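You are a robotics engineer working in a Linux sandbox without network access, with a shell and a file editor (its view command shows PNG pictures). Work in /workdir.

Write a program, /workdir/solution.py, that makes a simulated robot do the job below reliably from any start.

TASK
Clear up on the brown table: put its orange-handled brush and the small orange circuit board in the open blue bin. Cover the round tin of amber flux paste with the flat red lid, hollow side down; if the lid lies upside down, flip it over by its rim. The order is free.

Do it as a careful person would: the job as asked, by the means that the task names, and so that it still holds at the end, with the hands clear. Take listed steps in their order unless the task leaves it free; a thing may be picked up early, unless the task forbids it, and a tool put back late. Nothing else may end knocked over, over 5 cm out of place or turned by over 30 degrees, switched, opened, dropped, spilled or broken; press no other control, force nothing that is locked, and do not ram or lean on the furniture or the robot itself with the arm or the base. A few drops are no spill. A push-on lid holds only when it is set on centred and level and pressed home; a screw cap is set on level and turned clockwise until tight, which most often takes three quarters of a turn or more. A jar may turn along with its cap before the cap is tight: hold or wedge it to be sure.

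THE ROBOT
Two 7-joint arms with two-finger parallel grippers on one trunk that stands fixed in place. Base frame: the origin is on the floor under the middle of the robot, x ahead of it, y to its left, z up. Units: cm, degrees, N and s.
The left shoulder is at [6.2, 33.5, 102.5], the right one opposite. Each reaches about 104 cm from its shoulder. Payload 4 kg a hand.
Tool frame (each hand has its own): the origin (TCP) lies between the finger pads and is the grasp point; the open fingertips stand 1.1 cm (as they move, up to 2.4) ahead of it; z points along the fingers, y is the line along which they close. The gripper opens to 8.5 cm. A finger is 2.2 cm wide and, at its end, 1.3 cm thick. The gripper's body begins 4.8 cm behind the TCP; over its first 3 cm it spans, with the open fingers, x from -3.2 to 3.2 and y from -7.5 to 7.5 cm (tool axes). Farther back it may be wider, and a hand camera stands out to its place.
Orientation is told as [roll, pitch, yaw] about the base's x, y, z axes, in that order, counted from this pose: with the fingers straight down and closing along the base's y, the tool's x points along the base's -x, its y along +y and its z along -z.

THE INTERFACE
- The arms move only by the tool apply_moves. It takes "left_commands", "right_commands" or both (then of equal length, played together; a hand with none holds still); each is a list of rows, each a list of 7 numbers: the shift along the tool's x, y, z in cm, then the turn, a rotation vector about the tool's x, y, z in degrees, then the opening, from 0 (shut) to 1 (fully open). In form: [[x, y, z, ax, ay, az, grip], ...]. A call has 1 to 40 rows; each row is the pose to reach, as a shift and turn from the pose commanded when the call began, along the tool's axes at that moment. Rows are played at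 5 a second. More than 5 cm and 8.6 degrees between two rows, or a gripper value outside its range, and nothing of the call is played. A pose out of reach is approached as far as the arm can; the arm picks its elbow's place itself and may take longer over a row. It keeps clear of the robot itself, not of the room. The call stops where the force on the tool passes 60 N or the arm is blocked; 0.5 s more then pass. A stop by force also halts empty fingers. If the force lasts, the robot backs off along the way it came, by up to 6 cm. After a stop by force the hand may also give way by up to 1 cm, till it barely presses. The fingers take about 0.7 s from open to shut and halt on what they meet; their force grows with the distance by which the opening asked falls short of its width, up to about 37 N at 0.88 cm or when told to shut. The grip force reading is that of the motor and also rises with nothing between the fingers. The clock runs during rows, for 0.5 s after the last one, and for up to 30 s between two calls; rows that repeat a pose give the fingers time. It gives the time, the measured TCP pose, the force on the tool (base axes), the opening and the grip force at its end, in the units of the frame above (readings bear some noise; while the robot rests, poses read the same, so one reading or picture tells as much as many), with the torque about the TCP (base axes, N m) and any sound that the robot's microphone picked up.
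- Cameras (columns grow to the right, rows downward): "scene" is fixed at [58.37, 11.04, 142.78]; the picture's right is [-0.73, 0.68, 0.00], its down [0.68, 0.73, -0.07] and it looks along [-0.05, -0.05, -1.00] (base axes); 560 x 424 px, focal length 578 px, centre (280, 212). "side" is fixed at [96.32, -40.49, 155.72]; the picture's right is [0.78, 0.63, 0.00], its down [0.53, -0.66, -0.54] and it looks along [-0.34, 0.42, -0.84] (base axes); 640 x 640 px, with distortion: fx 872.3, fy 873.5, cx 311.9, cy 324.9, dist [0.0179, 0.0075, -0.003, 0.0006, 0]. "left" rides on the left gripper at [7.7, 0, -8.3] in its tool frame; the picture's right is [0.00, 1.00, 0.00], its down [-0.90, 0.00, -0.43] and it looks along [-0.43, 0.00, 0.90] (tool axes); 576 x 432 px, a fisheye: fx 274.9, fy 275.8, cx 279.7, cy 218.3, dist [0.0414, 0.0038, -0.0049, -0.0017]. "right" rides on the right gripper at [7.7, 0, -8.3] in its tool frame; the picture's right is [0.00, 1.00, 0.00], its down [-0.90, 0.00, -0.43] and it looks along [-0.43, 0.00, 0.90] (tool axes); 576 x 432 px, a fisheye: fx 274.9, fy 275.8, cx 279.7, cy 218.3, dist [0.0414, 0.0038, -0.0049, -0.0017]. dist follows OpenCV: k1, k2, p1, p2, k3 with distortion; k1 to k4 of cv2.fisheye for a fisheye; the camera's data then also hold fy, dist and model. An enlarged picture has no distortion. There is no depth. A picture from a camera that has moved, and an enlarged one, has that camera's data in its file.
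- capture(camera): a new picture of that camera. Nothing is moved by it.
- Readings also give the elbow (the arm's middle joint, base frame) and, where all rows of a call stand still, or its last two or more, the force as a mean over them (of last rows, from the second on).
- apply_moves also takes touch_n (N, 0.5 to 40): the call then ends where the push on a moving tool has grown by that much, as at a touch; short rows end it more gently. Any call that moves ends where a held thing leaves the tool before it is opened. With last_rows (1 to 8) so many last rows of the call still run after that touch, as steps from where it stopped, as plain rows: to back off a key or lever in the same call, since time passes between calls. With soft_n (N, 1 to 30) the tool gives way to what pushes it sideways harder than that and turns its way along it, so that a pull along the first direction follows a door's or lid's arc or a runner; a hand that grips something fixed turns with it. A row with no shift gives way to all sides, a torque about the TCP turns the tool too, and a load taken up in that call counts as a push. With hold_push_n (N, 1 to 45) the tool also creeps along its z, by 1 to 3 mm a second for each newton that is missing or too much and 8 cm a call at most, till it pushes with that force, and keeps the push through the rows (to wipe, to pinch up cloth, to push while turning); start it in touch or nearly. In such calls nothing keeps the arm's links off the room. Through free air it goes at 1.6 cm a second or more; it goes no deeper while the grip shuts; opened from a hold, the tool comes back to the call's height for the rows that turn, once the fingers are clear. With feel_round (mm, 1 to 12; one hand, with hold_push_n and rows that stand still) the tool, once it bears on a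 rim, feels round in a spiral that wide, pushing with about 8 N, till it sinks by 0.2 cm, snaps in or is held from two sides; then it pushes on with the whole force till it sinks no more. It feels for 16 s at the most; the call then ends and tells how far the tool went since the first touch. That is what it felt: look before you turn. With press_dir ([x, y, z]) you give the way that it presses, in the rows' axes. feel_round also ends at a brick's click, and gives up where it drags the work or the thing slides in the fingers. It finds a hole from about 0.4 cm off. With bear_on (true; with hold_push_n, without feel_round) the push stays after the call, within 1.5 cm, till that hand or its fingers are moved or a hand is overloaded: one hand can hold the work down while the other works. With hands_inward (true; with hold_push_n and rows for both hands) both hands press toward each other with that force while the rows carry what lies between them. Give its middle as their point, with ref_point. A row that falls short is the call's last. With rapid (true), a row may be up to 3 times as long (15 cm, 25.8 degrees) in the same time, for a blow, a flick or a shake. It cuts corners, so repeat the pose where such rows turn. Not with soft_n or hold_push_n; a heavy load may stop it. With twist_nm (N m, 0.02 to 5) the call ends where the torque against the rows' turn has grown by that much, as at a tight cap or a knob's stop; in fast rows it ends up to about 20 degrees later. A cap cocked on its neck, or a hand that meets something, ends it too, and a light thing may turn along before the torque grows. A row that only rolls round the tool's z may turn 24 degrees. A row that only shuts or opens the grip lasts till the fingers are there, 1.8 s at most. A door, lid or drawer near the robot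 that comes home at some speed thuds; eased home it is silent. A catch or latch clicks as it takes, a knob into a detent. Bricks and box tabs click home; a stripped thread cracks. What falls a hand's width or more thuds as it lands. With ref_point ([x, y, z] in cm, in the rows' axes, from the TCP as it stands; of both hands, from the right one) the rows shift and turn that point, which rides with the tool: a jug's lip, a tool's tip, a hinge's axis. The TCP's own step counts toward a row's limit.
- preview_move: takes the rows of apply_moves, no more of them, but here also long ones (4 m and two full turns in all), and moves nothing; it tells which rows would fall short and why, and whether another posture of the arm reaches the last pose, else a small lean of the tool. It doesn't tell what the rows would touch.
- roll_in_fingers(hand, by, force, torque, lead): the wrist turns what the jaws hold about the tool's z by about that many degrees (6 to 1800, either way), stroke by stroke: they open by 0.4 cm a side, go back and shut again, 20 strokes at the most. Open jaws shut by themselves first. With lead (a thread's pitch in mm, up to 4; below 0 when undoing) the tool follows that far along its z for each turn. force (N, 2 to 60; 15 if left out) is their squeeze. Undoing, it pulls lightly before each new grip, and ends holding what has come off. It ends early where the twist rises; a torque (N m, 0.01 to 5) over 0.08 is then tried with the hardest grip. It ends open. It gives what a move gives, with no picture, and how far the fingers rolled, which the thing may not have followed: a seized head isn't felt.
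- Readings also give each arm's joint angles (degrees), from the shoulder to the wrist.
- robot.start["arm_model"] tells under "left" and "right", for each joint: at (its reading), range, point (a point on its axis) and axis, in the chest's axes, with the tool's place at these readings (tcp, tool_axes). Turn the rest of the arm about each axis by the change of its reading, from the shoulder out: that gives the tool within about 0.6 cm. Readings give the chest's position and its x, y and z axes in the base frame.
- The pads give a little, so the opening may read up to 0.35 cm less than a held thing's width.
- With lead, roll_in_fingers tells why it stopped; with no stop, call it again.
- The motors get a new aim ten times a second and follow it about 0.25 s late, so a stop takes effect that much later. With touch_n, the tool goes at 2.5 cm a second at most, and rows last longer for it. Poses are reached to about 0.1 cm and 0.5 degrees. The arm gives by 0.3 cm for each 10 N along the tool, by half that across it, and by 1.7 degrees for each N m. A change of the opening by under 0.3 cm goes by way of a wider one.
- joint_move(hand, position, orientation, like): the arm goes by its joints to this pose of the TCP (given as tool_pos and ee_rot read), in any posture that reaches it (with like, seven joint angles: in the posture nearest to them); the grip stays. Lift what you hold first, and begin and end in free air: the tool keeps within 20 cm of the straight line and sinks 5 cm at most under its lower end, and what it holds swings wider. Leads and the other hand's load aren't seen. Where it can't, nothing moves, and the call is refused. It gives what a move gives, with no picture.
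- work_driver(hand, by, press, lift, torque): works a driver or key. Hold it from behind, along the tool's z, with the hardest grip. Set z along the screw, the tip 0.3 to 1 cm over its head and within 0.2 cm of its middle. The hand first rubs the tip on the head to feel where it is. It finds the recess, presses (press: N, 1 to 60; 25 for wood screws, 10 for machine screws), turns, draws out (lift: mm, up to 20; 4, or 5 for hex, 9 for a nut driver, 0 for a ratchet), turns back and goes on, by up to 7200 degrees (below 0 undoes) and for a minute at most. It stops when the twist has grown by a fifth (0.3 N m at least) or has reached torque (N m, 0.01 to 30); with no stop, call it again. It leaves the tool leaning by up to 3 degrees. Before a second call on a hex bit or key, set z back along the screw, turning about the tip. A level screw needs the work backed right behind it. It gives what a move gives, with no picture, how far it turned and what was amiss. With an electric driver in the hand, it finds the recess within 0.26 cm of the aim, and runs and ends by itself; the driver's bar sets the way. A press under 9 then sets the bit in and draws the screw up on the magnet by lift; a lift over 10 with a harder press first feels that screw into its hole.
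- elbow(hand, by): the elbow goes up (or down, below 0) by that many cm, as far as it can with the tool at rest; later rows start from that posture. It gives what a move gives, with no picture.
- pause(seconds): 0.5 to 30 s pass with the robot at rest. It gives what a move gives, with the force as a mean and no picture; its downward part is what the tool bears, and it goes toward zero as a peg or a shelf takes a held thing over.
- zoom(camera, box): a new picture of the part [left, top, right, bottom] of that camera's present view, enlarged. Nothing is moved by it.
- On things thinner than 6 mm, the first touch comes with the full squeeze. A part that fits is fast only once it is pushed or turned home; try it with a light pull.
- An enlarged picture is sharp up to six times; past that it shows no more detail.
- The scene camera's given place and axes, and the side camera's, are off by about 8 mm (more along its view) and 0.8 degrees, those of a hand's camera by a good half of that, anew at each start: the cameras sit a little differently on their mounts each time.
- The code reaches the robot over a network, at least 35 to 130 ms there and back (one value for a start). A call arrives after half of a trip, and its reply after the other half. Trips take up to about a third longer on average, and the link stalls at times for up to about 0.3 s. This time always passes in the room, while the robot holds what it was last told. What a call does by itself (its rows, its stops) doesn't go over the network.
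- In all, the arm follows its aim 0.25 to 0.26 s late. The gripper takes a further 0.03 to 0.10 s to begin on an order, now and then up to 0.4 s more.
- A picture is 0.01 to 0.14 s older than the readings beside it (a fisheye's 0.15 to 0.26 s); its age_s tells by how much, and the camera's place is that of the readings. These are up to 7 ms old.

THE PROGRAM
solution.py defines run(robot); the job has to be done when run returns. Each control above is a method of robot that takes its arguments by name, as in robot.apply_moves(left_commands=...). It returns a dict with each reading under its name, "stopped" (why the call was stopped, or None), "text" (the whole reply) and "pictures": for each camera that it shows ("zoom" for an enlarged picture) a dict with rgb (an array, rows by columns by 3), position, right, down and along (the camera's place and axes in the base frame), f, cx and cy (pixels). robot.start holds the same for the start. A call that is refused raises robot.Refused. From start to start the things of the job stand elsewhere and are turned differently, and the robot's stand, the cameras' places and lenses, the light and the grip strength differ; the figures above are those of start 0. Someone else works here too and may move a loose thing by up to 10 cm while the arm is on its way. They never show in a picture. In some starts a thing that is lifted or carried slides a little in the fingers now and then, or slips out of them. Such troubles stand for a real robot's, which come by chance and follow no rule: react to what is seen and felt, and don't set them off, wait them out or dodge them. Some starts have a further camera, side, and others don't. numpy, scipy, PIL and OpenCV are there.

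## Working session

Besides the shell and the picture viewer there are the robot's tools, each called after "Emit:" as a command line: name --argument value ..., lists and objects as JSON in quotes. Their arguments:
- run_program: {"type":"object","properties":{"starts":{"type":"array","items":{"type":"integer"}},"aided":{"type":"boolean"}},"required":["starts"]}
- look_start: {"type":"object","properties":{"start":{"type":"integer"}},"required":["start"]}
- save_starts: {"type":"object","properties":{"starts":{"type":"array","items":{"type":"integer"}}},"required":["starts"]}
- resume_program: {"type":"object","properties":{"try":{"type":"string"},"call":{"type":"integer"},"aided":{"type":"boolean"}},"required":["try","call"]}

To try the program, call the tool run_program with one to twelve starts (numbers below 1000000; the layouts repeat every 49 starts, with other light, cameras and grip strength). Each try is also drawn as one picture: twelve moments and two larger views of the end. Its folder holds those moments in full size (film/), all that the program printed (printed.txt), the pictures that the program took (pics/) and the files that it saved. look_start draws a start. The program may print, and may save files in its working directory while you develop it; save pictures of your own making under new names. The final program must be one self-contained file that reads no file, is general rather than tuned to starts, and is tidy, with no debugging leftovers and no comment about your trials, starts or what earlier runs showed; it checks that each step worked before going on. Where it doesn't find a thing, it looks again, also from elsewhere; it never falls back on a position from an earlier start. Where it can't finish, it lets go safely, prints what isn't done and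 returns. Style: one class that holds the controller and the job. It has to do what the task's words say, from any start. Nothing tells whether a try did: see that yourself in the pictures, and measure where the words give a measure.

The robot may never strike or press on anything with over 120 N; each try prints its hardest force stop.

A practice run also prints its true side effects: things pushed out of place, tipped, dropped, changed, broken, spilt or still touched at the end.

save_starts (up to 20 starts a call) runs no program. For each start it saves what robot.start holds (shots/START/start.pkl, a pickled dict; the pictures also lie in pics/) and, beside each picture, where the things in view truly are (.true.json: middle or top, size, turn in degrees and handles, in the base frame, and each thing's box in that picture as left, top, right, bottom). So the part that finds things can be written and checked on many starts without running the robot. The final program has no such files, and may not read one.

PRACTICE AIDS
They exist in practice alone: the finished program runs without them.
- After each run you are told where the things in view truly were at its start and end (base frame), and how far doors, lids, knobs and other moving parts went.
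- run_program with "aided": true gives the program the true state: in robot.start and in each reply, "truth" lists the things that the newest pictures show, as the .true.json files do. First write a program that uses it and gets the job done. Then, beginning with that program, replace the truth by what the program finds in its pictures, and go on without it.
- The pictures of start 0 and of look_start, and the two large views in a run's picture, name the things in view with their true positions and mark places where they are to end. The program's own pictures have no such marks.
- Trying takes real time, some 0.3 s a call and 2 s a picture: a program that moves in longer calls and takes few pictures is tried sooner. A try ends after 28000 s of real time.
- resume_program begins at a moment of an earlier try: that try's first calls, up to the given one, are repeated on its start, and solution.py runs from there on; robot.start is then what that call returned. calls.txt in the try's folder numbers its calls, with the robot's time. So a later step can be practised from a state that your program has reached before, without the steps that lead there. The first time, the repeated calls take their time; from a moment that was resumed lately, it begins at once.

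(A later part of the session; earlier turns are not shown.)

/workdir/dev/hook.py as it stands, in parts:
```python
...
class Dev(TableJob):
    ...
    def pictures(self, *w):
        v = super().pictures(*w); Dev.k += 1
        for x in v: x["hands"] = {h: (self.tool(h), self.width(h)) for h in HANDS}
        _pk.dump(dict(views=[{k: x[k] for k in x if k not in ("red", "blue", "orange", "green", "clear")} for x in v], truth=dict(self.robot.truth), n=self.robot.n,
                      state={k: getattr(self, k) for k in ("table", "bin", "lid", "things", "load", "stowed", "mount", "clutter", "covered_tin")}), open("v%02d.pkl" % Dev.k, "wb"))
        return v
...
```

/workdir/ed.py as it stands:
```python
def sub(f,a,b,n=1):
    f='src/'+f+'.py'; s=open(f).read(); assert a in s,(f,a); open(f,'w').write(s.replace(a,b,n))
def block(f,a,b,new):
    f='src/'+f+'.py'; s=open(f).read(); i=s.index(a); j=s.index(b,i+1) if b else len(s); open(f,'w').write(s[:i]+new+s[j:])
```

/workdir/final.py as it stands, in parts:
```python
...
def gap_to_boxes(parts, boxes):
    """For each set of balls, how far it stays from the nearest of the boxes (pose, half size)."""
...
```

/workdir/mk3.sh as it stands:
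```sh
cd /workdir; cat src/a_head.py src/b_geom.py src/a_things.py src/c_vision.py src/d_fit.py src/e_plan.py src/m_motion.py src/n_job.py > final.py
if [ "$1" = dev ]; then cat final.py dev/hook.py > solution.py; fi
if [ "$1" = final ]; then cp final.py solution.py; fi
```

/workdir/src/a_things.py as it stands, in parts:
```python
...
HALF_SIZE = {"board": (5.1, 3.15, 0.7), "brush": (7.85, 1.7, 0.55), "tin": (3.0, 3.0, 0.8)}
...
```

```bash
cd /workdir && cat src/e_plan.py src/m_motion.py
```

```text
# ---------------------------------------------------------------- grasps and clearances

def lid_box(place):
    return place @ pose(-0.5 * Z), LID_HALF + [0.2, 0, 0.5]


def lowest(parts):
    return (parts[..., 2] - parts[..., 3]).min(-1)


def gap_to_boxes(parts, boxes):
    """For each set of balls, how far it stays from the nearest of the boxes (pose, half size)."""
    middles, gaps = parts[..., :3].reshape(-1, 3).T.copy(), np.full(parts[..., 0].size, 99.0)
    for place, half in boxes:
        outside = np.abs(place[:3, :3].T @ (middles - place[:3, 3:])) - np.reshape(half, (3, 1))
        gaps = np.minimum(gaps, np.sqrt((np.maximum(outside, 0) ** 2).sum(0)) + np.minimum(outside.max(0), 0))
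    return (gaps.reshape(parts.shape[:-1]) - parts[..., 3]).min(-1)


def gap_to_balls(parts, others):
    distance = np.linalg.norm(parts[..., :, None, :3] - others[:, :3], axis=-1)
    return (distance - parts[..., :, None, 3] - others[:, 3]).min((-1, -2), initial=99)


def shortfall(value, wanted, least):
    """A cost: 0 where the value is as large as wanted, 1 at the least that will do, endless below."""
    return np.where(value < least, np.inf, np.maximum(0, wanted - value) / (wanted - least))


def rim_grasp(edge, normal, top, pitch, lean, flip):
    """A pinch on the lid's rim at the edge point: on the ring from its top side, else on the skirt in its hollow.

    The tool stands at pitch to the lid's plane and leans along the rim. The inner fingertip lands on the panel
    ("open") and slides out to the rim while the fingers close ("shut").
    """
    face, sin, cos = 1 if top else -1, np.sin(np.radians(pitch)), np.cos(np.radians(pitch))
    along = turn(normal, lean) @ (-face * sin * Z - cos * normal)
    axes = axes_from(along, normal * flip)
    at_tab = abs(normal[0]) > 0.9
    thickness = (RING_WIDTH + (LID_HALF[2] - TOP_PANEL) * cos / sin if top else 0.28) + 0.2 * at_tab
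    width, opening = (thickness / sin, 2.9) if top else (thickness, 2.0)
    level = (TOP_PANEL if top else HOLLOW_PANEL) + face * (1.1 * abs(np.sin(np.radians(lean))) + 1.15 * max(0, -cos))

    def tool(inset, gap):
        return pose(edge - inset * normal + level * Z + axes[:, 1] * flip * gap / 2 - along * tip_reach(gap), axes)

    if top:
        cost = abs(pitch - 76) / 9 + 1.5 * at_tab + 0.2 * abs(edge[0]) * (not at_tab)
    else:
        cost = abs(pitch - 90) / 6 + abs(lean) / 14 * (1 - 0.5 * at_tab) + 2 * abs(normal[0] * normal[1])
    return {"open": tool(thickness + (0.6 if top else 0.85), opening), "shut": tool(thickness, width),
            "opening": opening, "width": width, "squeeze": 0, "press": -0.08, "top": top, "cost": cost,
            "spot": edge - 2 * normal}


def flat_grasp(x, width, opening, squeeze, lean, flip, cost):
    """A grasp across a flat thing, x along it, with the fingertips just off the table and leaning along it."""
    axes = turn(Y, lean) @ turn(Z, 90 - 90 * flip) @ FINGERS_DOWN
    tips = x * X + 1.1 * abs(np.sin(np.radians(lean))) * Z
    return {"open": pose(tips - axes[:, 2] * tip_reach(opening), axes),
            "shut": pose(tips - axes[:, 2] * tip_reach(width), axes),
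            "opening": opening, "width": width, "squeeze": squeeze, "press": 0.18, "top": True,
            "cost": cost + abs(lean) / 14}


def all_grasps():
    """The board's thin edge is held by the corners of leaning fingertips, lightly: else they ride up over it."""
    sides = [(np.array([x, side * 4.9, 0]), side * Y) for side in (1, -1) for x in (-4.2, -2.1, 0, 2.1, 4.2)]
    ends = [(side * 8.7 * X, side * X) for side in (1, -1)]
    corners = [(np.array([5.55 * a, 1.95 * b, 0]) + 2.95 * normal, normal)
               for a, b in combined((1, -1), (1, -1)) for normal in [unit([0.55 * a, b, 0])]]
    leans, flips = (-12, 12, -19, 19, -27, 27, -35, 35), (1, -1)
    return {
        "lid": [rim_grasp(*rim, True, pitch, 0, flip) for rim in sides + ends for pitch in (86, 76, 69, 62)
                for flip in flips]
        + [rim_grasp(*rim, False, pitch, lean, flip) for rim in sides + ends + corners for pitch in (90, 80, 97, 104)
           for lean in (0, -13, 13, -26, 26) for flip in flips],
        "board": [flat_grasp(x, 6.3, opening, 5.85, lean, flip, 0.5 * abs(x) + 2 * (8 - opening))
                  for x in (0, -1.5, 1.5, -3, 3) for opening in (8, 7.2) for lean in leans for flip in flips],
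        "brush": [flat_grasp(x, width, width + 1.5, 0, lean, flip, 0.4 * abs(x + 1))
                  for x, width in ((3.6, 3.3), (-1, 1.6), (-2.5, 1.7), (-4.5, 1.8), (-6, 1.9))
                  for lean in (0, *leans) for flip in flips]}


# ---------------------------------------------------------------- the controller and the job

class TableJob:
    """Drives the robot through the job. A step that goes wrong raises RuntimeError and is planned anew."""

    def __init__(self, robot):
        self.robot = robot
        self.reading = robot.start
        self.arm = {hand: read_arm(robot.start, hand) for hand in HANDS}
        self.aim = {hand: self.tool(hand) for hand in HANDS}
        self.opening = {hand: FULL_OPENING for hand in HANDS}
        self.mount = {hand: np.eye(4) for hand in HANDS}
        self.grasps = all_grasps()
        self.chance = np.random.default_rng(0)
        self.table = WORKPLACE
        self.calibrated = False
        self.bin = self.lid = None
        self.things = {}                    # flat things on the table, by name
        self.clutter = np.zeros((0, 3))     # points on the small things that are to stay as they are
        self.stowed = {}                    # what was put in the bin, with its pose in the bin's frame
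        self.released = {}                  # what has left a hand and is unseen or astray, with the pose expected in the bin
        self.misses = np.zeros((0, 3))      # where pinches have failed
        self.known_lid = None               # the lid's pose as last seen from close by or laid down
        self.covered_tin = None             # where the tin was when the lid went over it
        self.load = None                    # what a hand holds: name, hand, grasp, and "place" in the tool frame
        self.views = []
        self.troubles = 0

    # ------------------------------------------------------------ readings and moves

    def tool(self, hand):
        return pose_from_reading(self.reading[hand + "_tool_pos"], self.reading[hand + "_ee_rot"])

    def width(self, hand):
        return self.reading[hand + "_grip_width"]

    def joints(self, hand):
        return np.array(self.reading[hand + "_joint angles"], float)

    def holds(self, hand):
        return self.load is not None and self.load["hand"] == hand

    def forget_load(self):
        if self.load["name"] != "lid":
            self.released[self.load["name"]] = None
        self.load = None

    def lose_load(self):
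        name = self.load["name"]
        self.forget_load()
        raise RuntimeError(f"the {name} has left the fingers")

    def body(self, hand):
        """Balls on the hand and on what it holds, in the tool frame."""
        parts = hand_balls(self.width(hand))
        return np.vstack([parts, placed(self.load["place"], body_balls(self.load["name"]))]) if self.holds(hand) else parts

    def rows(self, hand, tools, openings):
        relative = np.linalg.inv(self.aim[hand]) @ np.array(tools)
        twists = Rotation.from_matrix(relative[:, :3, :3]).as_rotvec(degrees=True)
        return np.column_stack([relative[:, :3, 3], twists, np.clip(np.array(openings) / FULL_OPENING, 0, 1)]).tolist()

    def play(self, hand, tools, openings=None, **options):
        """Play tool poses as rows. True if the hand arrived, False if it was stopped or fell short."""
        openings = [self.opening[hand]] * len(tools) if openings is None else list(openings)
        size = 20 if max(angle_between(self.aim[hand], tool) for tool in tools) > 100 else 40
        for i in range(0, len(tools), size):
            rows = self.rows(hand, tools[i:i + size], openings[i:i + size])
            self.reading = self.robot.apply_moves(**{hand + "_commands": rows}, **options)
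            goal, now = tools[i:i + size][-1], self.tool(hand)
            self.opening[hand] = openings[i:i + size][-1]
            if self.holds(hand) and "left the tool" in (self.reading["stopped"] or ""):
                self.aim[hand] = now
                self.lose_load()
            arrived = not self.reading["stopped"] and distance_between(goal, now) < 0.7 and angle_between(goal, now) < 2.5
            self.aim[hand] = goal if arrived else now
            if not arrived:
                return False
        return True

    def move(self, hand, *waypoints, step=3.0, **options):
        """Go through the waypoints on straight lines, more slowly with a load."""
        pace = 0.6 if self.holds(hand) else 1
        tools = [self.aim[hand]]
        for waypoint in waypoints:
            tools += between(tools[-1], waypoint, min(step, 3.5 * pace), 7.5 * pace)
        return self.play(hand, tools[1:], **options)

    def must_move(self, hand, *waypoints, **options):
        if not self.move(hand, *waypoints, **options):
            raise RuntimeError(f"the {hand} hand did not arrive ({self.reading['stopped']})")

    def check_not_stopped(self, hand):
        if self.reading["stopped"]:
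            raise RuntimeError(f"the {hand} arm was stopped on its way ({self.reading['stopped']})")

    def feel_toward(self, hand, goal):
        """Creep toward the goal. True if something was touched on the way."""
        return not self.move(hand, goal, step=0.1, touch_n=2)

    def set_opening(self, hand, opening):
        self.play(hand, [self.aim[hand]] * 2, [opening] * 2)

    def can_follow(self, hand, waypoints):
        """Whether the arm gets through the waypoints on straight lines from the posture that it has now."""
        tools = [self.aim[hand]]
        for waypoint in waypoints:
            tools += between(tools[-1], waypoint, 40, 60)
        rows = self.rows(hand, tools[1:], [self.opening[hand]] * (len(tools) - 1))
        try:
            reply = self.robot.preview_move(**{hand + "_commands": rows})
        except self.robot.Refused:
            return False
        return "fall short" not in reply["text"]

    def raised(self, hand, tool):
        """The pose, lifted if need be so that the hand and its load pass over all that stands on the table."""
        top = self.table[2] + BIN_HEIGHT
        if self.lid is not None:
            top = max(top, carry(self.lid, LID_SHAPE)[:, 2].max())
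        return shifted(tool, Z * max(0, top + CLEARANCE - lowest(placed(tool, self.body(hand)))))

    def straight_way(self, hand, start, goal):
        """Waypoints up from the start, across and down to the goal, or None if the other hand is in the way."""
        ends = np.array([self.raised(hand, start), self.raised(hand, goal)])
        across = between(*ends, 4, 10)
        ends = shifted(ends, Z * max(self.raised(hand, tool)[2, 3] - tool[2, 3] for tool in across))
        other = placed(self.tool(OTHER[hand]), self.body(OTHER[hand]))
        passing = placed(np.array(between(*ends, 4, 10)), self.body(hand))
        return [*ends, goal] if gap_to_balls(passing, other).min() > 2 else None

    def travel(self, hand, goal, then=()):
        """Go to the goal in a posture from which the further waypoints can be followed. False if there is none."""
        way = self.straight_way(hand, self.aim[hand], goal)
        if way and self.can_follow(hand, [*way, *then]):
            if self.move(hand, *way):
                return True
            self.check_not_stopped(hand)
        height = self.table[2] + (36 if self.holds(hand) else 30)
        start, end = (shifted(tool, Z * max(0, height - tool[2, 3])) for tool in (self.aim[hand], goal))
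        chain = [end]
        for waypoint in (goal, *then):
            chain += between(chain[-1], waypoint, 25, 50)
        for posture in postures(self.arm[hand], chain, self.joints(hand)):
            if self.aim[hand][2, 3] < height - 1:
                self.move(hand, start)
            try:
                self.reading = self.robot.joint_move(hand=hand, position=end[:3, 3].tolist(),
                                                     orientation=reading_angles(end), like=posture.tolist())
            except self.robot.Refused:
                continue
            self.aim[hand] = self.tool(hand)
            self.check_not_stopped(hand)
            if distance_between(end, self.aim[hand]) < 1.5 and self.can_follow(hand, [goal, *then]):
                self.must_move(hand, goal)
                return True
        return False

    def park(self, hand, others_goals=()):
        """Take the hand to its own side, high up, from where its camera sees the table.

        It goes farther out if the other hand is near, or will be at its goals.
        """
        other = np.array([self.tool(OTHER[hand]), *others_goals])
        other = placed(np.concatenate([other, shifted(other, 12 * Z)]), hand_balls(2)).reshape(-1, 4)
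        goals = [looking_pose(WORKPLACE, WORKPLACE + np.multiply(eye, [1, SIDE[hand], 1]), 10 * SIDE[hand])
                 for eye in ((-17, 29, 46), (-15, 24, 44), (-20, 20, 44), (-14, 40, 42), (-10, 48, 38))]
        for goal in sorted(goals, key=lambda goal: -min(gap_to_balls(placed(goal, hand_balls(2)), other), 6)):
            if distance_between(goal, self.tool(hand)) < 1 or self.travel(hand, goal):
                return
        raise RuntimeError(f"the {hand} hand cannot get out of the way")

    # ------------------------------------------------------------ looking

    def pictures(self, *wishes):
        """For each (hand, target, radius) an enlarged picture of what lies within the radius about the target."""
        self.reading = self.robot.pause(seconds=0.5)
        arms = np.vstack([arm_balls(self.tool(hand), self.width(hand), self.reading[hand + "_elbow"]) for hand in HANDS])
        views = []
        for hand, target, radius in wishes:
            lens = self.robot.start["pictures"][hand]
            x, y, z = within(self.tool(hand) @ pose(CAMERA_PLACE, CAMERA_AXES), np.asarray(target, float))
            off_axis = np.arctan2(np.hypot(x, y), z)
            middle = [lens["cx"], lens["cy"]] + lens["f"] * off_axis * unit([x + 1e-9, y])
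            half = np.clip(lens["f"] * np.arctan(radius / np.linalg.norm([x, y, z])), 30, 165)
            middle = np.clip(middle, half, np.array(lens["rgb"].shape[1::-1]) - half)
            box = np.concatenate([middle - half, middle + half]).astype(int).tolist()
            shot = self.robot.zoom(camera=hand, box=box)["pictures"]["zoom"]
            axes = Rotation.from_matrix(np.column_stack([shot["right"], shot["down"], shot["along"]])).as_matrix()
            nominal = pose(shot["position"], axes)
            views.append(with_masks({
                "rgb": np.asarray(shot["rgb"]), "f": shot["f"], "centre": np.array([shot["cx"], shot["cy"]]),
                "hand": hand, "nominal": nominal, "camera": nominal @ self.mount[hand], "robot": arms}))
        return views

    def calibrate_cameras(self):
        """Look at the workplace from several sides with both hands, to learn how their cameras sit and find the table."""
        views = []
        for eye, yaw, target in (((-14, 21, 48), 10, (0, 0, 0)), ((-16, 16, 30), 0, (-6, 2, 0)),
                                 ((3, 17, 47), 85, (0, 2, 0))):
            places = {hand: WORKPLACE + np.multiply([target, eye], [1, SIDE[hand], 1]) for hand in HANDS}
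            arrived = [hand for hand in HANDS if self.travel(hand, looking_pose(*places[hand], yaw * SIDE[hand]))]
            views += self.pictures(*[(hand, places[hand][0], 32) for hand in arrived])
        self.mount, features = calibrate(views)
        views = [with_masks(dict(view, camera=view["nominal"] @ self.mount[view["hand"]])) for view in views]
        table = find_table(views, features)
        if table is None:
            raise RuntimeError("the table is not found")
        self.table, self.calibrated = table, True
        return views

    def look_from(self, hand, target, eye):
        """A picture of the target from about that place (none if the hand cannot get there)."""
        tools = np.array([looking_pose(target, eye + back * unit(self.arm[hand]["shoulder"] - eye), yaw)
                          for back in (0, 4, 8, 13) for yaw in range(-180, 180, 30)])
        other = placed(self.tool(OTHER[hand]), self.body(OTHER[hand]))
        costs = (np.repeat([0, 1, 2, 3.5], 12) + [angle_between(tool, self.aim[hand]) / 70 for tool in tools]
                 + 2 * shortfall(reach_room(self.arm[hand], tools), 5, 1)
                 + shortfall(gap_to_balls(placed(tools, self.body(hand)), other), 14, 8))
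        for i in np.argsort(costs)[:4]:
            if np.isfinite(costs[i]) and self.travel(hand, tools[i]):
                return self.pictures((hand, target, 30))
        return []

    def note_things(self, views, whole):
        """Update the flat things on the table. Unless the views show the whole table, what they hide is kept."""
        views = table_views(views, self.bin)
        found = {name: place for name, place in self.things.items()
                 if shows_face(name, views, place) > (0.1 if whole else -0.8) and not (whole and name in self.released)}
        for name in HALF_SIZE:
            if (self.load and name == self.load["name"]) or (name in self.released and not whole):
                continue
            others = without(found, name)
            place, score = find_flat(name, views, self.table, others)
            if score > GOOD_MATCH:
                if not whole and name in found and distance_between(place, found[name]) < 0.9:
                    place = find_flat(name, views + table_views(self.views, self.bin), self.table, others, place)[0]
                found[name] = place
        self.things = found

    def note_released(self, views):
        """See where the things that have left a hand lie: in the bin, flat on the table, or astray on something."""
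        for name, expected in list(self.released.items()):
            if name in self.things:
                del self.released[name]
            elif expected is not None and shows_face(name, bin_views(views, self.bin), self.bin @ expected) > -0.3:
                self.stowed[name] = self.released.pop(name)
            else:
                place, score = find_astray(name, views, self.table, self.flat_things(), self.chance)
                if score > 0.35 and np.all(np.abs(within(self.bin, place[:3, 3])) < (7, 11, 11)):
                    self.stowed[name] = np.linalg.inv(self.bin) @ place
                    del self.released[name]
                elif score > 0.35:
                    self.things[name] = place @ pose(0.5 * Z)       # so that the fingers clear what it lies on
        self.stowed = without(self.stowed, *self.things)

    def survey(self):
        """Find everything anew, with empty hands. What is missed is looked for from other places too."""
        if self.calibrated:
            for hand in sorted(HANDS, key=lambda hand: self.aim[hand][2, 3]):
                self.park(hand)
            views = self.pictures(*[(hand, self.table, 32) for hand in HANDS])
            views += self.look_over_bin()
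        else:
            views = self.calibrate_cameras()
        for eye in ((-8, 14, 42), (6, -12, 42), (-16, -4, 34), None):
            self.bin = find_bin(views, self.table)
            self.lid = None if self.bin is None else find_lid(views, self.table, self.bin, self.known_lid)
            if self.lid is not None:
                self.note_things(views, whole=True)
                self.note_released(views)
                missing = {"board", "brush"} - {*self.things, *self.stowed}
                if not missing or eye is None or not self.tin_is_covered():
                    break
            if eye is None:
                raise RuntimeError("the bin or the lid is not found")
            hand = "left" if eye[1] > 0 else "right"
            self.park(OTHER[hand])
            views = views[-4:] + self.look_from(hand, self.table, self.table + eye + self.chance.normal(0, 2, 3))
        self.views = views
        points = find_clutter(table_views(views, self.bin), self.table, self.things)
        shaded = gap_to_boxes(as_balls(points)[:, None], self.obstacles(*self.things)) < 1.3
        self.clutter = points[~shaded]

    def look_over_bin(self):
        target = self.table if self.bin is None else self.bin[:3, 3]
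        return self.look_from("left", (target + self.table) / 2, target + 44 * Z)

    def glance(self, hand, target):
        """Look from where the hands are, for anything may have been moved: at the target and at the whole table."""
        views = self.pictures((hand, target, 16), (OTHER[hand], self.table, 32))
        if self.load and self.load["name"] != "lid":
            held = carry(self.tool(hand) @ self.load["place"], body_balls(self.load["name"])[:, :3])
            views = [dict(view, clear=view["clear"] & ~silhouette(view, held, 2.5)) for view in views]
        planes = bin_planes(views, carry(self.bin, combined((-7, 0, 7), (-10, 0, 10), (1, 6, 11))))
        seeds = [shifted(self.bin, offset) for offset in combined((0, -5, 5), (0, -5, 5), (0,))]
        if planes[:, 4].sum() > 30:
            poses, misfits = fit_outline(planes, BIN_SHAPE, seeds, upright=True)
            stayed = outline_misfit(planes, BIN_SHAPE, self.bin[None])[0]
            if misfits[0] < stayed - 0.15 and distance_between(poses[0], self.bin) > 0.6:
                self.bin = poses[0]
        self.note_things(views, whole=False)
        return views

    def confirm_lid(self, close_views):
        """The pose of the lid at rest, made more exact by views from close by; None if it isn't there."""
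        views = close_views * 2 + self.views
        self.known_lid = either_way_up(views, self.lid, self.bin)[0]
        if self.known_lid[:3, 2] @ self.lid[:3, 2] < 0:
            raise RuntimeError("the lid lies the other way up")
        seen = track_lid(close_views, self.lid, self.bin)
        if seen is not None and distance_between(seen, self.lid) < 0.8 and angle_between(seen, self.lid) < 8:
            return refit_lid(views, seen, self.bin, (0.8,))[0]
        return seen

    def has_moved(self, name, hand, place):
        """Whether the hand that is about to take a flat thing sees that it no longer lies in this pose."""
        views = table_views(self.pictures((hand, place[:3, 3], 12)), self.bin)
        seen, score = find_flat(name, views, self.table, without(self.things, name), place)
        lies_elsewhere = name not in self.released and score > 0.3 and distance_between(seen, place) > 1
        return lies_elsewhere or shows_face(name, views, place) < -0.3

    def measure_load(self):
        """See how the lid sits in the fingers now. False if the pictures don't tell."""
        tool = self.tool(self.load["hand"])
        guess = tool @ self.load["place"]
        lid = track_lid(self.pictures(*[(hand, guess[:3, 3], 13) for hand in HANDS]), guess, self.bin)
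        if lid is not None:
            self.load["place"] = np.linalg.inv(tool) @ lid
        return lid is not None

    def search_tin(self, hand):
        """With the lid lifted, look for the tin with the free hand: it may have lain under the lid."""
        for eye in ((-14, 14, 40), (4, 18, 42), (-24, 6, 36)):
            if "tin" in self.things:
                break
            views = self.look_from(hand, self.table, self.table + np.multiply(eye, [1, SIDE[hand], 1]))
            if views:
                self.note_things(views, whole=False)
        self.park(hand)
```

```bash
cd /workdir && sed -n 1,260p src/n_job.py
```

```text
    # ------------------------------------------------------------ planning

    def flat_things(self):
        return {**{name: self.bin @ place for name, place in self.stowed.items()}, **self.things}

    def obstacles(self, *left_out):
        """Boxes (pose, half size) round what stands on the table or lies in the bin."""
        boxes = [(self.bin @ pose(middle), half) for middle, half in BIN_BOXES]
        boxes += flat_boxes(without(self.flat_things(), *left_out))
        return boxes if self.lid is None or "lid" in left_out else [*boxes, lid_box(self.lid)]

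    def doubt(self, count):
        """Random costs that grow with the troubles so far, so that a plan that failed isn't simply made again."""
        return self.chance.random(count) * min(self.troubles, 4)

    def clutter_cost(self, parts):
        """A cost for each set of balls that comes near the small things on the table."""
        if not len(self.clutter):
            return np.zeros(parts.shape[:-2])
        low = parts[..., 2] - parts[..., 3] < self.table[2] + 1.2
        gaps = np.full(low.shape, 9.0)
        gaps[low] = cKDTree(self.clutter).query(parts[low][:, :3])[0] - parts[low][:, 3]
        return np.clip(1 - gaps.min(-1) / 0.8, 0, 1)

    def overhang(self, name, grasps):
        """For a lid that rests on the bin: how far beyond its support the finger of each grasp would land."""
        if name != "lid" or self.lid[2, 3] < self.table[2] + 5 or self.lid[2, 2] < 0:
            return np.zeros(len(grasps))
        gaps = gap_to_boxes(as_balls(carry(self.lid, LID_UNDERSIDE))[:, None], self.obstacles("lid"))
        support = cv2.convexHull(LID_UNDERSIDE[gaps < max(gaps.min(), 0) + 0.4, :2].astype(np.float32))
        return np.maximum(0, [-cv2.pointPolygonTest(support, grasp["spot"][:2], True) for grasp in grasps])

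    def lift_needed(self, name, place):
        return max(3, self.table[2] + BIN_HEIGHT + CLEARANCE - lowest(placed(place, body_balls(name))))

    def hand_costs(self, hand, tools, opening, boxes, lift=BIN_HEIGHT + CLEARANCE):
        """What it costs to have the hand at each of the poses; endless where it can't reach or doesn't fit."""
        room = np.minimum(reach_room(self.arm[hand], tools), reach_room(self.arm[hand], shifted(tools, lift * Z)))
        costs = 3 * shortfall(room, 3.5, 0.2)
        costs[gap_to_boxes(placed(tools, hand_balls(opening)[::-5]), boxes) < 0] = np.inf
        tried = np.isfinite(costs)
        parts = placed(tools[tried], hand_balls(opening))
        height = parts[..., 2] - parts[..., 3] - self.table[2]
        over_room = np.maximum(8 - off_table(self.table, parts[..., :3]) - parts[..., 3], height - 20).min(-1)
        gap = np.minimum(gap_to_boxes(parts, boxes), np.where((height.min(-1) > -0.3) & (over_room > 0), 9, -9))
        costs[tried] += 7 * shortfall(gap, 1.3, 0) ** 2 + 6 * self.clutter_cost(parts)
        return costs

    def bin_places(self, name):
        """Poses on the bin's floor for a thing, and what each costs."""
        spots = combined(np.arange(-4, 4.1), np.arange(-6, 6.1, 1.5), (0,), range(0, 360, 15), (0, -10, 10, -20, 20),
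                         (0, -12, 12))
        places = many_poses(spots[:, :3], "ZYX", spots[:, 3:])
        parts = placed(places, body_balls(name))
        places[:, 2, 3] = BIN_FLOOR - lowest(parts)
        room = ((6.8, 10.3) - np.abs(parts[..., :2] + (0, 0.45)) - parts[..., 3:]).min((1, 2))
        costs = 3 * shortfall(room, 1.8, 0.5) + (spots[:, 4] / 8) ** 2 + np.abs(spots[:, 5]) / 5
        for other, place in self.stowed.items():
            costs += gap_to_boxes(parts, [(place, np.array(HALF_SIZE[other]))]) < 0
        return self.bin @ places[np.isfinite(costs)], costs[np.isfinite(costs)]

    def hindrance(self, places):
        """A cost for each pose of the lid at which it leaves the fingers no room beside the board or the brush."""
        costs = np.zeros(len(places))
        for name in {"board", "brush"} & {*self.things}:
            upright = [grasp for grasp in self.grasps[name] if grasp["open"][2, 2] < -0.97]
            fingers = np.array([placed(self.things[name] @ grasp["open"], finger_balls(grasp["opening"]))
                                for grasp in upright[::2]])
            room = gap_to_boxes(fingers, self.obstacles(name, "lid"))
            beside = np.array([gap_to_boxes(fingers, [lid_box(place)]) for place in places])
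            costs += np.minimum(8 * shortfall(np.minimum(beside, room).max(1), 1.3, 0.1) ** 2, 45) * (room.max() > 0.1)
        return costs

    def tin_places(self):
        """Poses for the lid over the tin, and what each costs."""
        if "tin" not in self.things:
            return np.zeros((0, 4, 4)), np.zeros(0)
        spots = combined(range(0, 360, 6), (0, -0.8, 0.8), (0, -0.5, 0.5))
        places = np.array([self.things["tin"] @ flat_pose(0, 0, -TAB_END, yaw) @ pose((x, y, 0)) for yaw, x, y in spots])
        parts = placed(places, body_balls("lid"))
        feet = carry(places, combined((-8.6, 8.6), (-1.2, 1.2), (0,)))
        costs = (4 * np.hypot(spots[:, 1], spots[:, 2]) + self.hindrance(places) + 4 * self.clutter_cost(parts)
                 + 5 * shortfall(gap_to_boxes(parts, self.obstacles("tin", "lid")), 1.5, 0.15) ** 2
                 + 4 * np.clip(off_table(self.table, feet).max(1) + 1, 0, 1.5))
        return places[np.isfinite(costs)], costs[np.isfinite(costs)]

    def resting_costs(self, name, places):
        """What it costs to have the thing lie on the table in each pose: it should be free to be taken up again."""
        parts = placed(places, body_balls(name))
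        above = places @ pose(2 * Z, FINGERS_DOWN)
        room = np.maximum(*[reach_room(self.arm[hand], above) for hand in HANDS])
        return (8 * shortfall(gap_to_boxes(parts, self.obstacles(name)), 5, 0.6) + np.maximum(0, 6 - room) / 2
                + 10 * self.clutter_cost(parts * [1, 1, 1, 2.5])
                + 4 * shortfall(-off_table(self.table, parts[..., :3]).max(1), 4, 0.8))

    def table_places(self, name):
        """Free poses on the table, and what each costs."""
        reach = np.arange(-15, 16, 2.5)
        spots = combined(reach, reach, (-TAB_END * (name == "lid"),), range(0, 360, 20))
        places = many_poses(self.table + spots[:, :3], "Z", spots[:, 3:])
        costs = self.resting_costs(name, places)
        return places[np.isfinite(costs)], costs[np.isfinite(costs)]

    def destinations(self, name):
        """Where the thing may be put: poses, costs and which of them finish its part of the job.

        The others are spots from which it can be taken anew: on the table, and for the lid across the bin too.
        """
        places, costs = self.tin_places() if name == "lid" else self.bin_places(name)
        spare, spare_costs = self.table_places(name)
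        if name == "lid":
            across = [flat_pose(0, y, BIN_HEIGHT + LID_HALF[2], yaw) for y, yaw in combined((-5, 0, 5), (0, 180))]
            spare, spare_costs = np.concatenate([spare, self.bin @ across]), np.append(spare_costs, [15] * len(across))
        final = np.arange(len(places) + len(spare)) < len(places)
        return np.concatenate([places, spare]), np.concatenate([costs, spare_costs + 40]), final

    def puts(self, hand, name, grasp, in_hand, destinations, came_from, limit=np.inf):
        """The few best ways to put down a thing that is held so: (cost, the thing's pose, whether it is final)."""
        places, costs, done = destinations
        tools = places @ np.linalg.inv(in_hand)
        costs = (costs + angle_between(tools, came_from) / 70 + shortfall(reach_room(self.arm[hand], tools), 0.3, 0.2)
                 + self.doubt(len(costs)))
        opening = grasp["opening"] if name == "lid" else grasp["width"] + RELEASE_GAP
        boxes, found = self.obstacles(name), []
        order = np.argsort(costs)[:np.isfinite(costs).sum()]
        for batch in np.split(order, range(300, len(order), 300)):
            if not len(batch) or costs[batch[0]] > limit or (len(found) > 2 and costs[batch[0]] > found[0][0] - 1):
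                break
            totals = costs[batch] + self.hand_costs(hand, tools[batch], opening, boxes)
            found += [(total, places[i], done[i]) for total, i in zip(totals, batch) if np.isfinite(total)]
            found.sort(key=lambda put: put[0])
        return found[:8]

    def picks(self, name):
        """The best ways for each hand to take up a thing, for where it has to go: (cost, hand, grasp, put or None)."""
        place = self.lid if name == "lid" else self.things[name]
        grasps, boxes, destinations = self.grasps[name], self.obstacles(name), self.destinations(name)
        tools = place @ np.array([grasp["open"] for grasp in grasps])
        openings = np.array([grasp["opening"] for grasp in grasps])
        from_misses = np.linalg.norm(backed(tools, -2)[:, None, :3, 3] - self.misses, axis=2)
        common = ([grasp["cost"] for grasp in grasps] + 4 * np.exp(-(from_misses / 1.3) ** 2).sum(1)
                  + 2 * np.minimum(self.overhang(name, grasps), 3.5))
        best, lift = [], self.lift_needed(name, place)
        for hand in HANDS:
            costs = common + self.doubt(len(grasps)) + max(0, -SIDE[hand] * place[1, 3]) / 8
            for opening in set(openings):
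                same = openings == opening
                costs[same] += np.maximum(*[self.hand_costs(hand, backed(tools[same], back), opening, boxes, lift)
                                            for back in (0, APPROACH)])
            plans = []
            for i in np.argsort(costs)[:np.isfinite(costs).sum()]:
                grasp = grasps[i]
                limit = min(plan[0] for plan in plans) - costs[i] - 1 if len(plans) > 2 else np.inf
                if limit < 0:
                    break
                if grasp["top"]:
                    puts = self.puts(hand, name, grasp, np.linalg.inv(grasp["shut"]), destinations,
                                     place @ grasp["shut"], limit)
                    plans += [(costs[i] + puts[0][0], hand, grasp, puts[0])] if puts else []
                else:
                    plans.append((costs[i] + (3 if hand == "left" else 7), hand, grasp, None))
            best += sorted(plans, key=lambda plan: plan[0])[:4]
        return sorted(best, key=lambda plan: plan[0])

    def drags(self, name):
        """Ways to drag a flat thing into the open under the shut fingers: (cost, hand, first and last tool pose)."""
        place, boxes = self.things[name], self.obstacles(name)
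        shifts = combined(np.arange(-9, 10, 1.5), np.arange(-9, 10, 1.5), (0,))
        shifts = shifts[np.linalg.norm(shifts, axis=1) > 2.5]
        stages = np.array([[shifted(place, shift * part) for shift in shifts] for part in (0.1, 0.4, 0.7, 1)])
        parts = placed(stages, body_balls(name))
        gaps = gap_to_boxes(parts, boxes)
        costs = (self.resting_costs(name, stages[-1]) + np.linalg.norm(shifts, axis=1) / 3 + self.doubt(len(shifts))
                 + 10 * np.maximum(0, 0.5 - gaps).sum(0) + 10 * self.clutter_cost(parts).max(0))
        spots = combined((-2, 0, 2), range(0, 360, 30), (5, 18, 30, 40), range(0, 360, 45))
        tips = many_poses(carry(place, np.outer(spots[:, 0], X)), "ZYZ", spots[:, 1:]) @ pose(axes=FINGERS_DOWN)
        tools = shifted(backed(tips, tip_reach(0)), np.outer(1 + 1.7 * np.sin(np.radians(spots[:, 2])), Z))
        plans = []
        for i in np.argsort(costs)[:min(3, np.isfinite(costs).sum())]:
            for hand in HANDS:
                totals = (costs[i] + np.abs(spots[:, 0]) / 2 + spots[:, 2] / 10 + self.doubt(len(tools))
                          + angle_between(tools, self.aim[hand]) / 70
                          + sum(self.hand_costs(hand, shifted(tools, shift), 0, boxes) for shift in (0, shifts[i])))
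                best = totals.argmin()
                plans.append((totals[best], hand, tools[best], shifted(tools[best], shifts[i])))
        return sorted((plan for plan in plans if np.isfinite(plan[0])), key=lambda plan: plan[0])

    def handovers(self):
        """Ways to pass the lid, held on its hollow side, to the other hand: (cost, its pose in the air, grasp)."""
        giver, in_hand = self.load["hand"], self.load["place"]
        taker = OTHER[giver]
        spots = combined((48, 54), (-4, 0, 4), self.table[2] + np.array([21, 25]), (-20, 0, 20),
                         SIDE[giver] * np.array([78, 90, 102]), range(0, 360, 20))
        places = many_poses(spots[:, :3], "ZXZ", spots[:, 3:])
        giving, boxes = places @ np.linalg.inv(in_hand), self.obstacles()
        costs = ((spots[:, 2] - self.table[2]) / 5 + angle_between(giving, self.aim[giver]) / 60
                 + sum(self.hand_costs(giver, backed(giving, back), 2, boxes, lift=0) for back in (0, 8))
                 + 6 * shortfall(reach_room(self.arm[taker], places @ pose(axes=FINGERS_DOWN)), 4, -8)
                 + shortfall(lowest(placed(giving, self.body(giver))) - self.table[2] - BIN_HEIGHT, 2, 1))
        kept = np.argsort(costs)[:min(150, np.isfinite(costs).sum())]
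        places, costs = places[kept], costs[kept]
        holding, destinations = placed(np.linalg.inv(in_hand), hand_balls(2)), self.destinations("lid")
        plans = []
        for grasp in self.grasps["lid"]:
            apart = distance_between(grasp["shut"], np.linalg.inv(in_hand))
            if grasp["top"] and len(kept) and apart < 11:
                gap = gap_to_balls(placed(grasp["open"], hand_balls(grasp["opening"])), holding)
                taking = places @ grasp["open"]
                totals = (costs + grasp["cost"] + 4 * shortfall(gap, 1.2, 0.3) + apart / 2
                          + sum(self.hand_costs(taker, backed(taking, back), grasp["opening"], boxes, lift=0)
                                for back in (0, LOOKING_DISTANCE))
                          + self.doubt(len(kept)))
                best = totals.argmin()
                puts = np.isfinite(totals[best]) and self.puts(
                    taker, "lid", grasp, np.linalg.inv(grasp["shut"]), destinations, taking[best])
                plans += [(totals[best] + puts[0][0], places[best], grasp, puts[0])] if puts else []
        return sorted(plans, key=lambda plan: plan[0])[:6]

    # ------------------------------------------------------------ taking and putting

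    def pinch(self, hand, place, grasp, firm=True):
        """Feel forward till the fingertips land, and shut them on the thing. Gives its pose as it was felt.

        A thing that isn't firm there would tip before it is felt, so the fingers go hardly past where it is seen.
        """
        landing = place @ grasp["open"]
        self.misses = np.vstack([self.misses, backed(landing, -2)[:3, 3]])
        self.must_move(hand, backed(landing, 1.1), touch_n=5)
        touched = self.feel_toward(hand, backed(landing, -grasp["beyond"] if firm else -0.12))
        depth = within(landing, self.tool(hand)[:3, 3])[2]
        if depth < -0.6:
            raise RuntimeError("the fingers met something too early")
        place = shifted(place, landing[:3, 2] * (depth + grasp["press"] * touched))
        first, last = place @ grasp["open"], place @ grasp["shut"]
        way = between(first, last, max(distance_between(first, last), 0.01) / 3.5, 90)
        self.play(hand, [first, *way], np.linspace(grasp["opening"], grasp["width"] + 0.1, len(way) + 1))
        self.set_opening(hand, grasp["squeeze"])
        width = self.width(hand)
        if not self.grips(hand, grasp) or abs(width - grasp["width"]) > 0.75:
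            self.play(hand, [last, first], [min(width + 0.5, FULL_OPENING)] * 2)
            raise RuntimeError(f"the fingers shut on {width:.2f} cm, not on {grasp['width']:.2f} cm")
        self.misses = self.misses[:-1]
        return place

    def grips(self, hand, grasp):
        return self.width(hand) - grasp["squeeze"] > min(0.25, 0.4 * (grasp["width"] - grasp["squeeze"]))

    def take_load(self, name, hand, grasp, place, origin=None):
        self.load = {"name": name, "hand": hand, "grasp": grasp, "place": np.linalg.inv(self.tool(hand)) @ place,
                     "origin": origin, "troubles": self.troubles}

    def check_load(self):
        if not self.grips(self.load["hand"], self.load["grasp"]):
            self.lose_load()

    def lift_out(self, hand):
        """Lift the load clear of everything, first shifting it a little if the bin overhangs it."""
        start, boxes = self.aim[hand], self.obstacles(self.load["name"])

        def way(shift):
```

```bash
cd /workdir && sed -n 260,520p src/n_job.py
```

```text
        def way(shift):
            first = shifted(start, self.bin[:3, :3] @ shift)
            return [first, self.raised(hand, first)]

        def rubbing(shift):
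            first, last = way(shift)
            parts = placed(np.array(between(start, first, 0.5, 90) + between(first, last, 1, 90)), self.body(hand))
            return np.maximum(0, 0.5 - gap_to_boxes(parts, boxes)).sum() + 0.3 * np.linalg.norm(shift[:2])

        first, last = way(min(combined((0, -1, 1), (0, -1, 1, -2.2, 2.2), (1.5,)), key=rubbing))
        self.must_move(hand, first, step=0.4)
        self.must_move(hand, last, step=1.2)

    def fetch(self, name, plans):
        """Take up a thing by one of the plans, after a last look at it from close by."""
        for _, hand, grasp, put in plans:
            place = self.lid if name == "lid" else self.things[name]
            landing = place @ grasp["open"]
            self.set_opening(hand, grasp["opening"])
            hover = self.raised(hand, backed(landing, APPROACH + 4))
            taking = [landing, shifted(landing, self.lift_needed(name, place) * Z)]
            putting = [] if put is None else [shifted(put[1] @ grasp["shut"], rise * Z) for rise in (15, 0)]
            self.park(OTHER[hand], [hover, *putting])
            if self.travel(hand, hover, taking + putting) or (putting and self.travel(hand, hover, taking)):
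                break
        else:
            raise RuntimeError(f"no hand gets to the {name}")
        views = self.glance(hand, place[:3, 3])
        seen = self.confirm_lid(views) if name == "lid" else self.things.get(name)
        if seen is None:
            raise RuntimeError(f"the {name} is not where it was")
        if name == "board" and angle_between(seen, place) > 90:
            seen = seen @ flat_pose(0, 0, 0, 180)
        landing = seen @ grasp["open"]
        if distance_between(seen, place) > 1.5 or angle_between(seen, place) > 12 or gap_to_boxes(
                placed(landing, hand_balls(grasp["opening"])), self.obstacles(name)) < -0.3:
            raise RuntimeError(f"the {name} or something beside it has been moved")
        self.must_move(hand, shifted(backed(landing, APPROACH), 3 * Z), backed(landing, APPROACH), touch_n=5)
        if name != "lid" and self.has_moved(name, hand, seen):
            raise RuntimeError(f"the {name} has been moved")
        seen = self.pinch(hand, seen, grasp, firm=self.overhang(name, [grasp])[0] < 0.5)
        self.take_load(name, hand, grasp, seen, origin=seen)
        if name == "lid":
            self.lid = self.covered_tin = None
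        else:
            del self.things[name]
            self.table = self.table + np.clip(seen[2, 3] + grasp["press"] - self.table[2], -0.25, 0.25) * Z
        self.lift_out(hand)
        self.check_load()

    def drag(self, name):
        """Drag a flat thing that the fingers cannot take where it lies into the open."""
        for _, hand, first, last in self.drags(name):
            self.set_opening(hand, 0)
            self.park(OTHER[hand], [self.raised(hand, first)])
            if self.travel(hand, self.raised(hand, first), [first, last]):
                break
        else:
            raise RuntimeError(f"no hand gets to the {name}")
        self.must_move(hand, shifted(first, 2.5 * Z), touch_n=5)
        if not self.feel_toward(hand, shifted(first, -1.5 * Z)):
            raise RuntimeError(f"the {name} is not felt")
        touching = self.aim[hand]
        way = between(touching, shifted(touching, last[:3, 3] - first[:3, 3]), 0.5, 90)
        self.play(hand, [touching] * 4 + way, hold_push_n=8)
        self.move(hand, self.raised(hand, self.aim[hand]))
        self.aim[hand], self.misses = self.tool(hand), self.misses[:0]

    def hand_over(self):
        """Turn the lid over: stand it on edge between the hands and take its rim from the top side."""
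        giver = self.load["hand"]
        taker = OTHER[giver]
        self.park(taker)
        for _, place, grasp, put in self.handovers():
            landing, final = place @ grasp["open"], put[1] @ grasp["shut"]
            giving = place @ np.linalg.inv(self.load["place"])
            self.set_opening(taker, grasp["opening"])
            if self.travel(giver, giving, [backed(giving, 8)]) and any(
                    self.travel(taker, backed(landing, LOOKING_DISTANCE), [landing, *onward])
                    for onward in ([shifted(final, 19 * Z), final], [])):
                break
        else:
            raise RuntimeError("the hands find no place to meet")
        self.check_load()
        self.measure_load()
        place = self.tool(giver) @ self.load["place"]
        holding = placed(self.tool(giver), hand_balls(self.width(giver)))
        try:
            if gap_to_balls(placed(place @ grasp["open"], hand_balls(grasp["opening"])), holding) < 0:
                raise RuntimeError("the lid has slid in the fingers")
            self.must_move(taker, backed(place @ grasp["open"], APPROACH))
            place = self.pinch(taker, place, grasp)
        except RuntimeError:
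            self.set_opening(taker, grasp["opening"])
            self.move(taker, backed(self.aim[taker], LOOKING_DISTANCE))
            raise
        self.set_opening(giver, 2.2)
        self.take_load("lid", taker, grasp, place)
        self.must_move(giver, backed(self.aim[giver], 3), step=0.7)
        self.must_move(giver, backed(self.aim[giver], 8))
        self.park(giver)

    def deliver(self):
        """Put down what is held: where it belongs if that can be done from this grasp, else on a free spot."""
        name, hand, grasp = self.load["name"], self.load["hand"], self.load["grasp"]
        if name == "lid":
            self.park(OTHER[hand])
            self.measure_load()
            if self.load["origin"] is not None:
                self.glance(hand, self.load["origin"][:3, 3])
            self.search_tin(OTHER[hand])
            if not grasp["top"]:
                return self.hand_over()
        for attempt in range(4):
            planned = [self.bin, *self.things.values()]
            puts = self.puts(hand, name, grasp, self.load["place"], self.destinations(name), self.aim[hand])
            for _, place, final in puts:
                tool = place @ np.linalg.inv(self.load["place"])
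                self.park(OTHER[hand], [self.raised(hand, tool)])
                if self.travel(hand, self.raised(hand, tool), [tool]):
                    break
            else:
                raise RuntimeError(f"there is no place to put the {name}")
            self.check_load()
            sure = name != "lid" or self.measure_load() or attempt > 0
            self.glance(hand, place[:3, 3])
            now = [self.bin, *self.things.values()]
            steady = len(now) == len(planned) and all(distance_between(a, b) < 0.6 for a, b in zip(now, planned))
            if sure and steady and angle_between(place @ np.linalg.inv(self.load["place"]), tool) < 6:
                self.lower(place, 1.0 if name == "lid" else 3.0)
                if name == "lid":
                    self.lid = self.known_lid = place
                    self.covered_tin = self.things["tin"] if final else None
                elif final:
                    self.released[name] = np.linalg.inv(self.bin) @ place
                return self.let_go()
        raise RuntimeError("things keep changing their places")

    def lower(self, place, leeway):
        """Bring the load down to its place, till it touches. It may come to rest higher by the leeway."""
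        hand = self.load["hand"]
        tool = place @ np.linalg.inv(self.load["place"])
        self.must_move(hand, self.raised(hand, tool))
        if self.move(hand, shifted(tool, 2.2 * Z), step=0.5, touch_n=4):
            self.feel_toward(hand, shifted(tool, -0.5 * Z))
        self.check_load()
        if self.tool(hand)[2, 3] > tool[2, 3] + leeway:
            raise RuntimeError(f"the {self.load['name']} met something on its way down")

    def let_go(self):
        """Open the fingers so that they don't drag the load along, and rise."""
        name, hand, grasp = self.load["name"], self.load["hand"], self.load["grasp"]
        start, self.load = self.aim[hand], None
        if name == "lid":
            end, opening = start @ np.linalg.inv(grasp["shut"]) @ grasp["open"], grasp["opening"]
        else:
            end, opening = start, self.width(hand) + RELEASE_GAP
        way = between(start, shifted(end, 0.1 * Z), max(distance_between(start, end), 0.1) / 3.5, 90)
        self.play(hand, [start, *way], np.linspace(self.width(hand), opening, len(way) + 1))
        self.must_move(hand, shifted(self.aim[hand], 2.5 * Z), step=0.5)
        self.must_move(hand, self.raised(hand, self.aim[hand]))

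    def give_up_load(self):
        """Lay down a load that cannot be delivered: on a free spot, else where it came from."""
        name, hand, in_hand = self.load["name"], self.load["hand"], self.load["place"]
        self.park(OTHER[hand])
        places, costs = self.table_places(name)
        if not self.load["grasp"]["top"]:
            places = places @ pose((LID_HALF[2] + TAB_END) * Z, turn(X, 180))
        puts = self.puts(hand, name, self.load["grasp"], in_hand, (places, costs, costs < 0), self.aim[hand])
        for place in [put[1] for put in puts] + [self.load["origin"]] * (self.load["origin"] is not None):
            tool = place @ np.linalg.inv(in_hand)
            if self.travel(hand, self.raised(hand, tool), [tool]):
                self.lower(place, 4.0)
                return self.let_go()
        raise RuntimeError(f"there is no place to lay the {name} down")

    # ------------------------------------------------------------ the job

    def tin_is_covered(self):
        if self.lid is None or self.covered_tin is None or "tin" in self.things:
            return False
        x, y, z = within(self.lid, self.covered_tin[:3, 3])
        return self.lid[2, 2] > np.cos(np.radians(7)) and abs(z - TAB_END) < 0.5 and np.hypot(x, y) < 1.5

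    def undone(self):
        tasks = [f"the {name} is not seen in the bin" for name in ("board", "brush") if name not in self.stowed]
        return tasks + ([] if self.tin_is_covered() else ["the tin is not covered"])

    def free_for_the_bin(self):
        """The things that can go into the bin as the lid lies, leaving out those that the fingers keep missing."""
        lid = placed(self.lid, body_balls("lid"))
        if np.all(np.abs(within(self.bin, lid[:, :3]))[:, :2] < (7.5, 11.7), axis=1).any():
            return []
        return [name for name, place in self.things.items() if name != "tin"
                and gap_to_boxes(lid, [(place, np.add(HALF_SIZE[name], 2 * Z))]) > 0.1
                and (np.linalg.norm(self.misses - place[:3, 3], axis=1) < 7).sum() < 3]

    def begin_next(self):
        """Take up a thing for the bin if one is to be had, else the lid; what is left after that is dragged free."""
        choices = [(plans[0][0] - 3.5 * (name == "board"), name, plans)
                   for name in self.free_for_the_bin() for plans in [self.picks(name)] if plans]
        if choices:
            self.fetch(*min(choices, key=lambda choice: choice[0])[1:])
        elif not self.tin_is_covered():
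            self.fetch("lid", self.picks("lid"))
        else:
            self.drag(self.chance.choice(list(self.things)))

    def recover(self):
        """After trouble: note a lost load, and bring both hands up."""
        if self.load and not self.grips(self.load["hand"], self.load["grasp"]):
            self.forget_load()
        for hand in HANDS:
            self.aim[hand] = self.tool(hand)
            up = self.raised(hand, self.aim[hand])
            if distance_between(up, self.aim[hand]) > 1:
                self.move(hand, backed(self.aim[hand], 1.5), backed(up, 1.5), step=1.2)

    def work(self):
        troubled = False
        for steps_left in range(MOST_STEPS, -3, -1):
            try:
                if troubled:
                    troubled = False
                    self.recover()
                if self.load and (steps_left <= 0 or self.troubles > self.load["troubles"] + 2):
                    self.give_up_load()
                elif self.load:
                    self.deliver()
                else:
                    self.survey()
                    if (self.tin_is_covered() and not self.things) or steps_left <= 0:
                        for hand in HANDS:
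                            self.park(hand)
                        break
                    self.begin_next()
            except (RuntimeError, self.robot.Refused) as trouble:
                print("Trying again:", trouble)
                self.troubles, troubled = self.troubles + 1, True
        print("Not done: " + "; ".join(self.undone()) if self.undone() else "The job is done.")


def run(robot):
    TableJob(robot).work()
```

```bash
cd /workdir && cp -r src src_033 && cat > e1.py <<'EOF'
from ed import *
sub('e_plan','"press": -0.08, "top": top,','"beyond": 0.5, "press": -0.08, "top": top,')
sub('e_plan','"squeeze": squeeze, "press": 0.18,','"squeeze": squeeze, "beyond": 1.1, "press": 0.18,')
sub('n_job','''            self.table = self.table + np.clip(seen[2, 3]''','''            if name not in self.released:
                self.table = self.table + np.clip(seen[2, 3]''')
sub('n_job','''and gap_to_boxes(lid, [(place, np.add(HALF_SIZE[name], 2 * Z))]) > 0.1''','''and (name in self.released or gap_to_boxes(lid, [(place, np.add(HALF_SIZE[name], 2 * Z))]) > 0.1)''')
s=open('dev/hook.py').read()
s=s.replace('"green", "clear")','"green", "glare", "clear")').replace('"stowed", "mount"','"stowed", "released", "mount"')
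open('dev/hook.py','w').write(s)
EOF
python3 e1.py && sh mk3.sh x && cat t22.py && cat dj.py && cat dev/mischief.py && ls runs | tail -30
```

```text
exec(open('dj.py').read())
import time
N={"board":"audio board","brush":"flat brush"}
for a in sys.argv[1:]:
    run,name,ks=a.split(':'); ks=list(map(int,ks.split(','))); j,d=job(run,ks[-1]); views=[v for k in ks for v in load(run,k)['views']]
    for i in range(2):
        t0=time.time(); P,s=find_astray(name,views,j.table,without(j.flat_things(),name),j.chance); t=d['truth'][N[name]]
        print(a,P[:3,3],'yaw %.0f tilt %.0f score %.2f'%(np.degrees(np.arctan2(P[1,0],P[0,0])),np.degrees(np.arccos(P[2,2])),s),t['centre'],t['yaw'],t['tilt'],'%.1fs'%(time.time()-t0),'flat %.2f'%find_flat(name,table_views(views,j.bin),j.table,{})[1])
exec(open('vw.py').read().split("if __name__")[0])
class R:
    class Refused(Exception): pass
def job(run,k):
    d=load(run,k); s=int(run.split('start')[1]); r=R(); r.start=pickle.load(open(f'shots/{s%49}/start.pkl','rb')); j=TableJob(r)
    for a,b in d['state'].items(): setattr(j,a,b[:,:3] if a=="clutter" else b)
    for h,(T,o) in d['views'][0]['hands'].items():
        j.aim[h]=T; j.reading=dict(j.reading,**{h+'_grip_width':o,h+'_tool_pos':T[:3,3],h+'_ee_rot':reading_angles(T)})
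    return j,d

class Mischief(Dev):
    """Practice harness: lets each thing fall once, to test what the program does afterwards."""
    dropped = None
    def deliver(self):
        name, hand = self.load["name"], self.load["hand"]
        if self.dropped is None:
            self.dropped = set(SPARED); self.dice = np.random.default_rng(int(abs(self.robot.start["left_tool_pos"][0] * 977 + self.robot.start["right_tool_pos"][1] * 131)) + SEED)
        if name in self.dropped: return super().deliver()
        self.dropped.add(name); P = self.tool(hand) @ self.load["place"]; u = self.dice
        if name == "lid": goal = self.table + [*u.uniform(-8, 8, 2), 0]
        else:
            d = u.uniform(*NEAR); way = np.linspace(P[:3, 3], self.bin[:3, 3], 100)
            out = (np.abs(within(self.bin, way))[:, :2] - (7.5, 11.7)).max(1); goal = way[np.abs(out - d).argmin()]
        T = shifted(self.aim[hand], (goal - P[:3, 3]) * [1, 1, 0])
        if name != "lid" and ALIGN:
            k = 0 if abs(within(self.bin, goal)[0]) - 7.5 < abs(within(self.bin, goal)[1]) - 11.7 else 1
            a = self.bin[:3, k]; ang = (np.degrees(np.arctan2(a[1], a[0]) - np.arctan2(P[1, 0], P[0, 0])) + 90) % 180 - 90
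            c = pose(goal); T = c @ flat_pose(0, 0, 0, ang) @ np.linalg.inv(c) @ T
        if name == "board" and FLIP:
            opts = [pose(self.table + [-4, -8, 22], turn(Z, y) @ turn(Y, a)) @ np.linalg.inv(self.load["place"]) for y in range(0, 360, 15) for a in (-120, -105, 105, 120)]
            c = self.hand_costs(hand, np.array(opts), 6.3, self.obstacles(), lift=0)
            for i in np.argsort(c)[:6]:
                self.park(OTHER[hand], [opts[i]])
                if self.travel(hand, opts[i]): break
        else:
            self.park(OTHER[hand], [T]); self.travel(hand, self.raised(hand, T))
        self.log("DROP", name, _d(self.tool(hand) @ self.load["place"]))
        self.play(hand, [self.aim[hand]] * 3, [min(8.5, self.width(hand) + 2)] * 3)
        if self.load: self.lose_load()
def run(robot):
    j = Mischief(_Spy(robot)); j.work(); j.log("end")
027_start45
028_start13
028_start2
028_start6
028_start8
029_start13
029_start17
029_start19
029_start6
030_start20
030_start22
030_start26
030_start29
031_start23
031_start27
031_start36
032_start36
032_start85
033_start196
033_start208
033_start210
033_start212
033_start221
033_start226
033_start229
033_start231
033_start236
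033_start237
033_start238
033_start240
```

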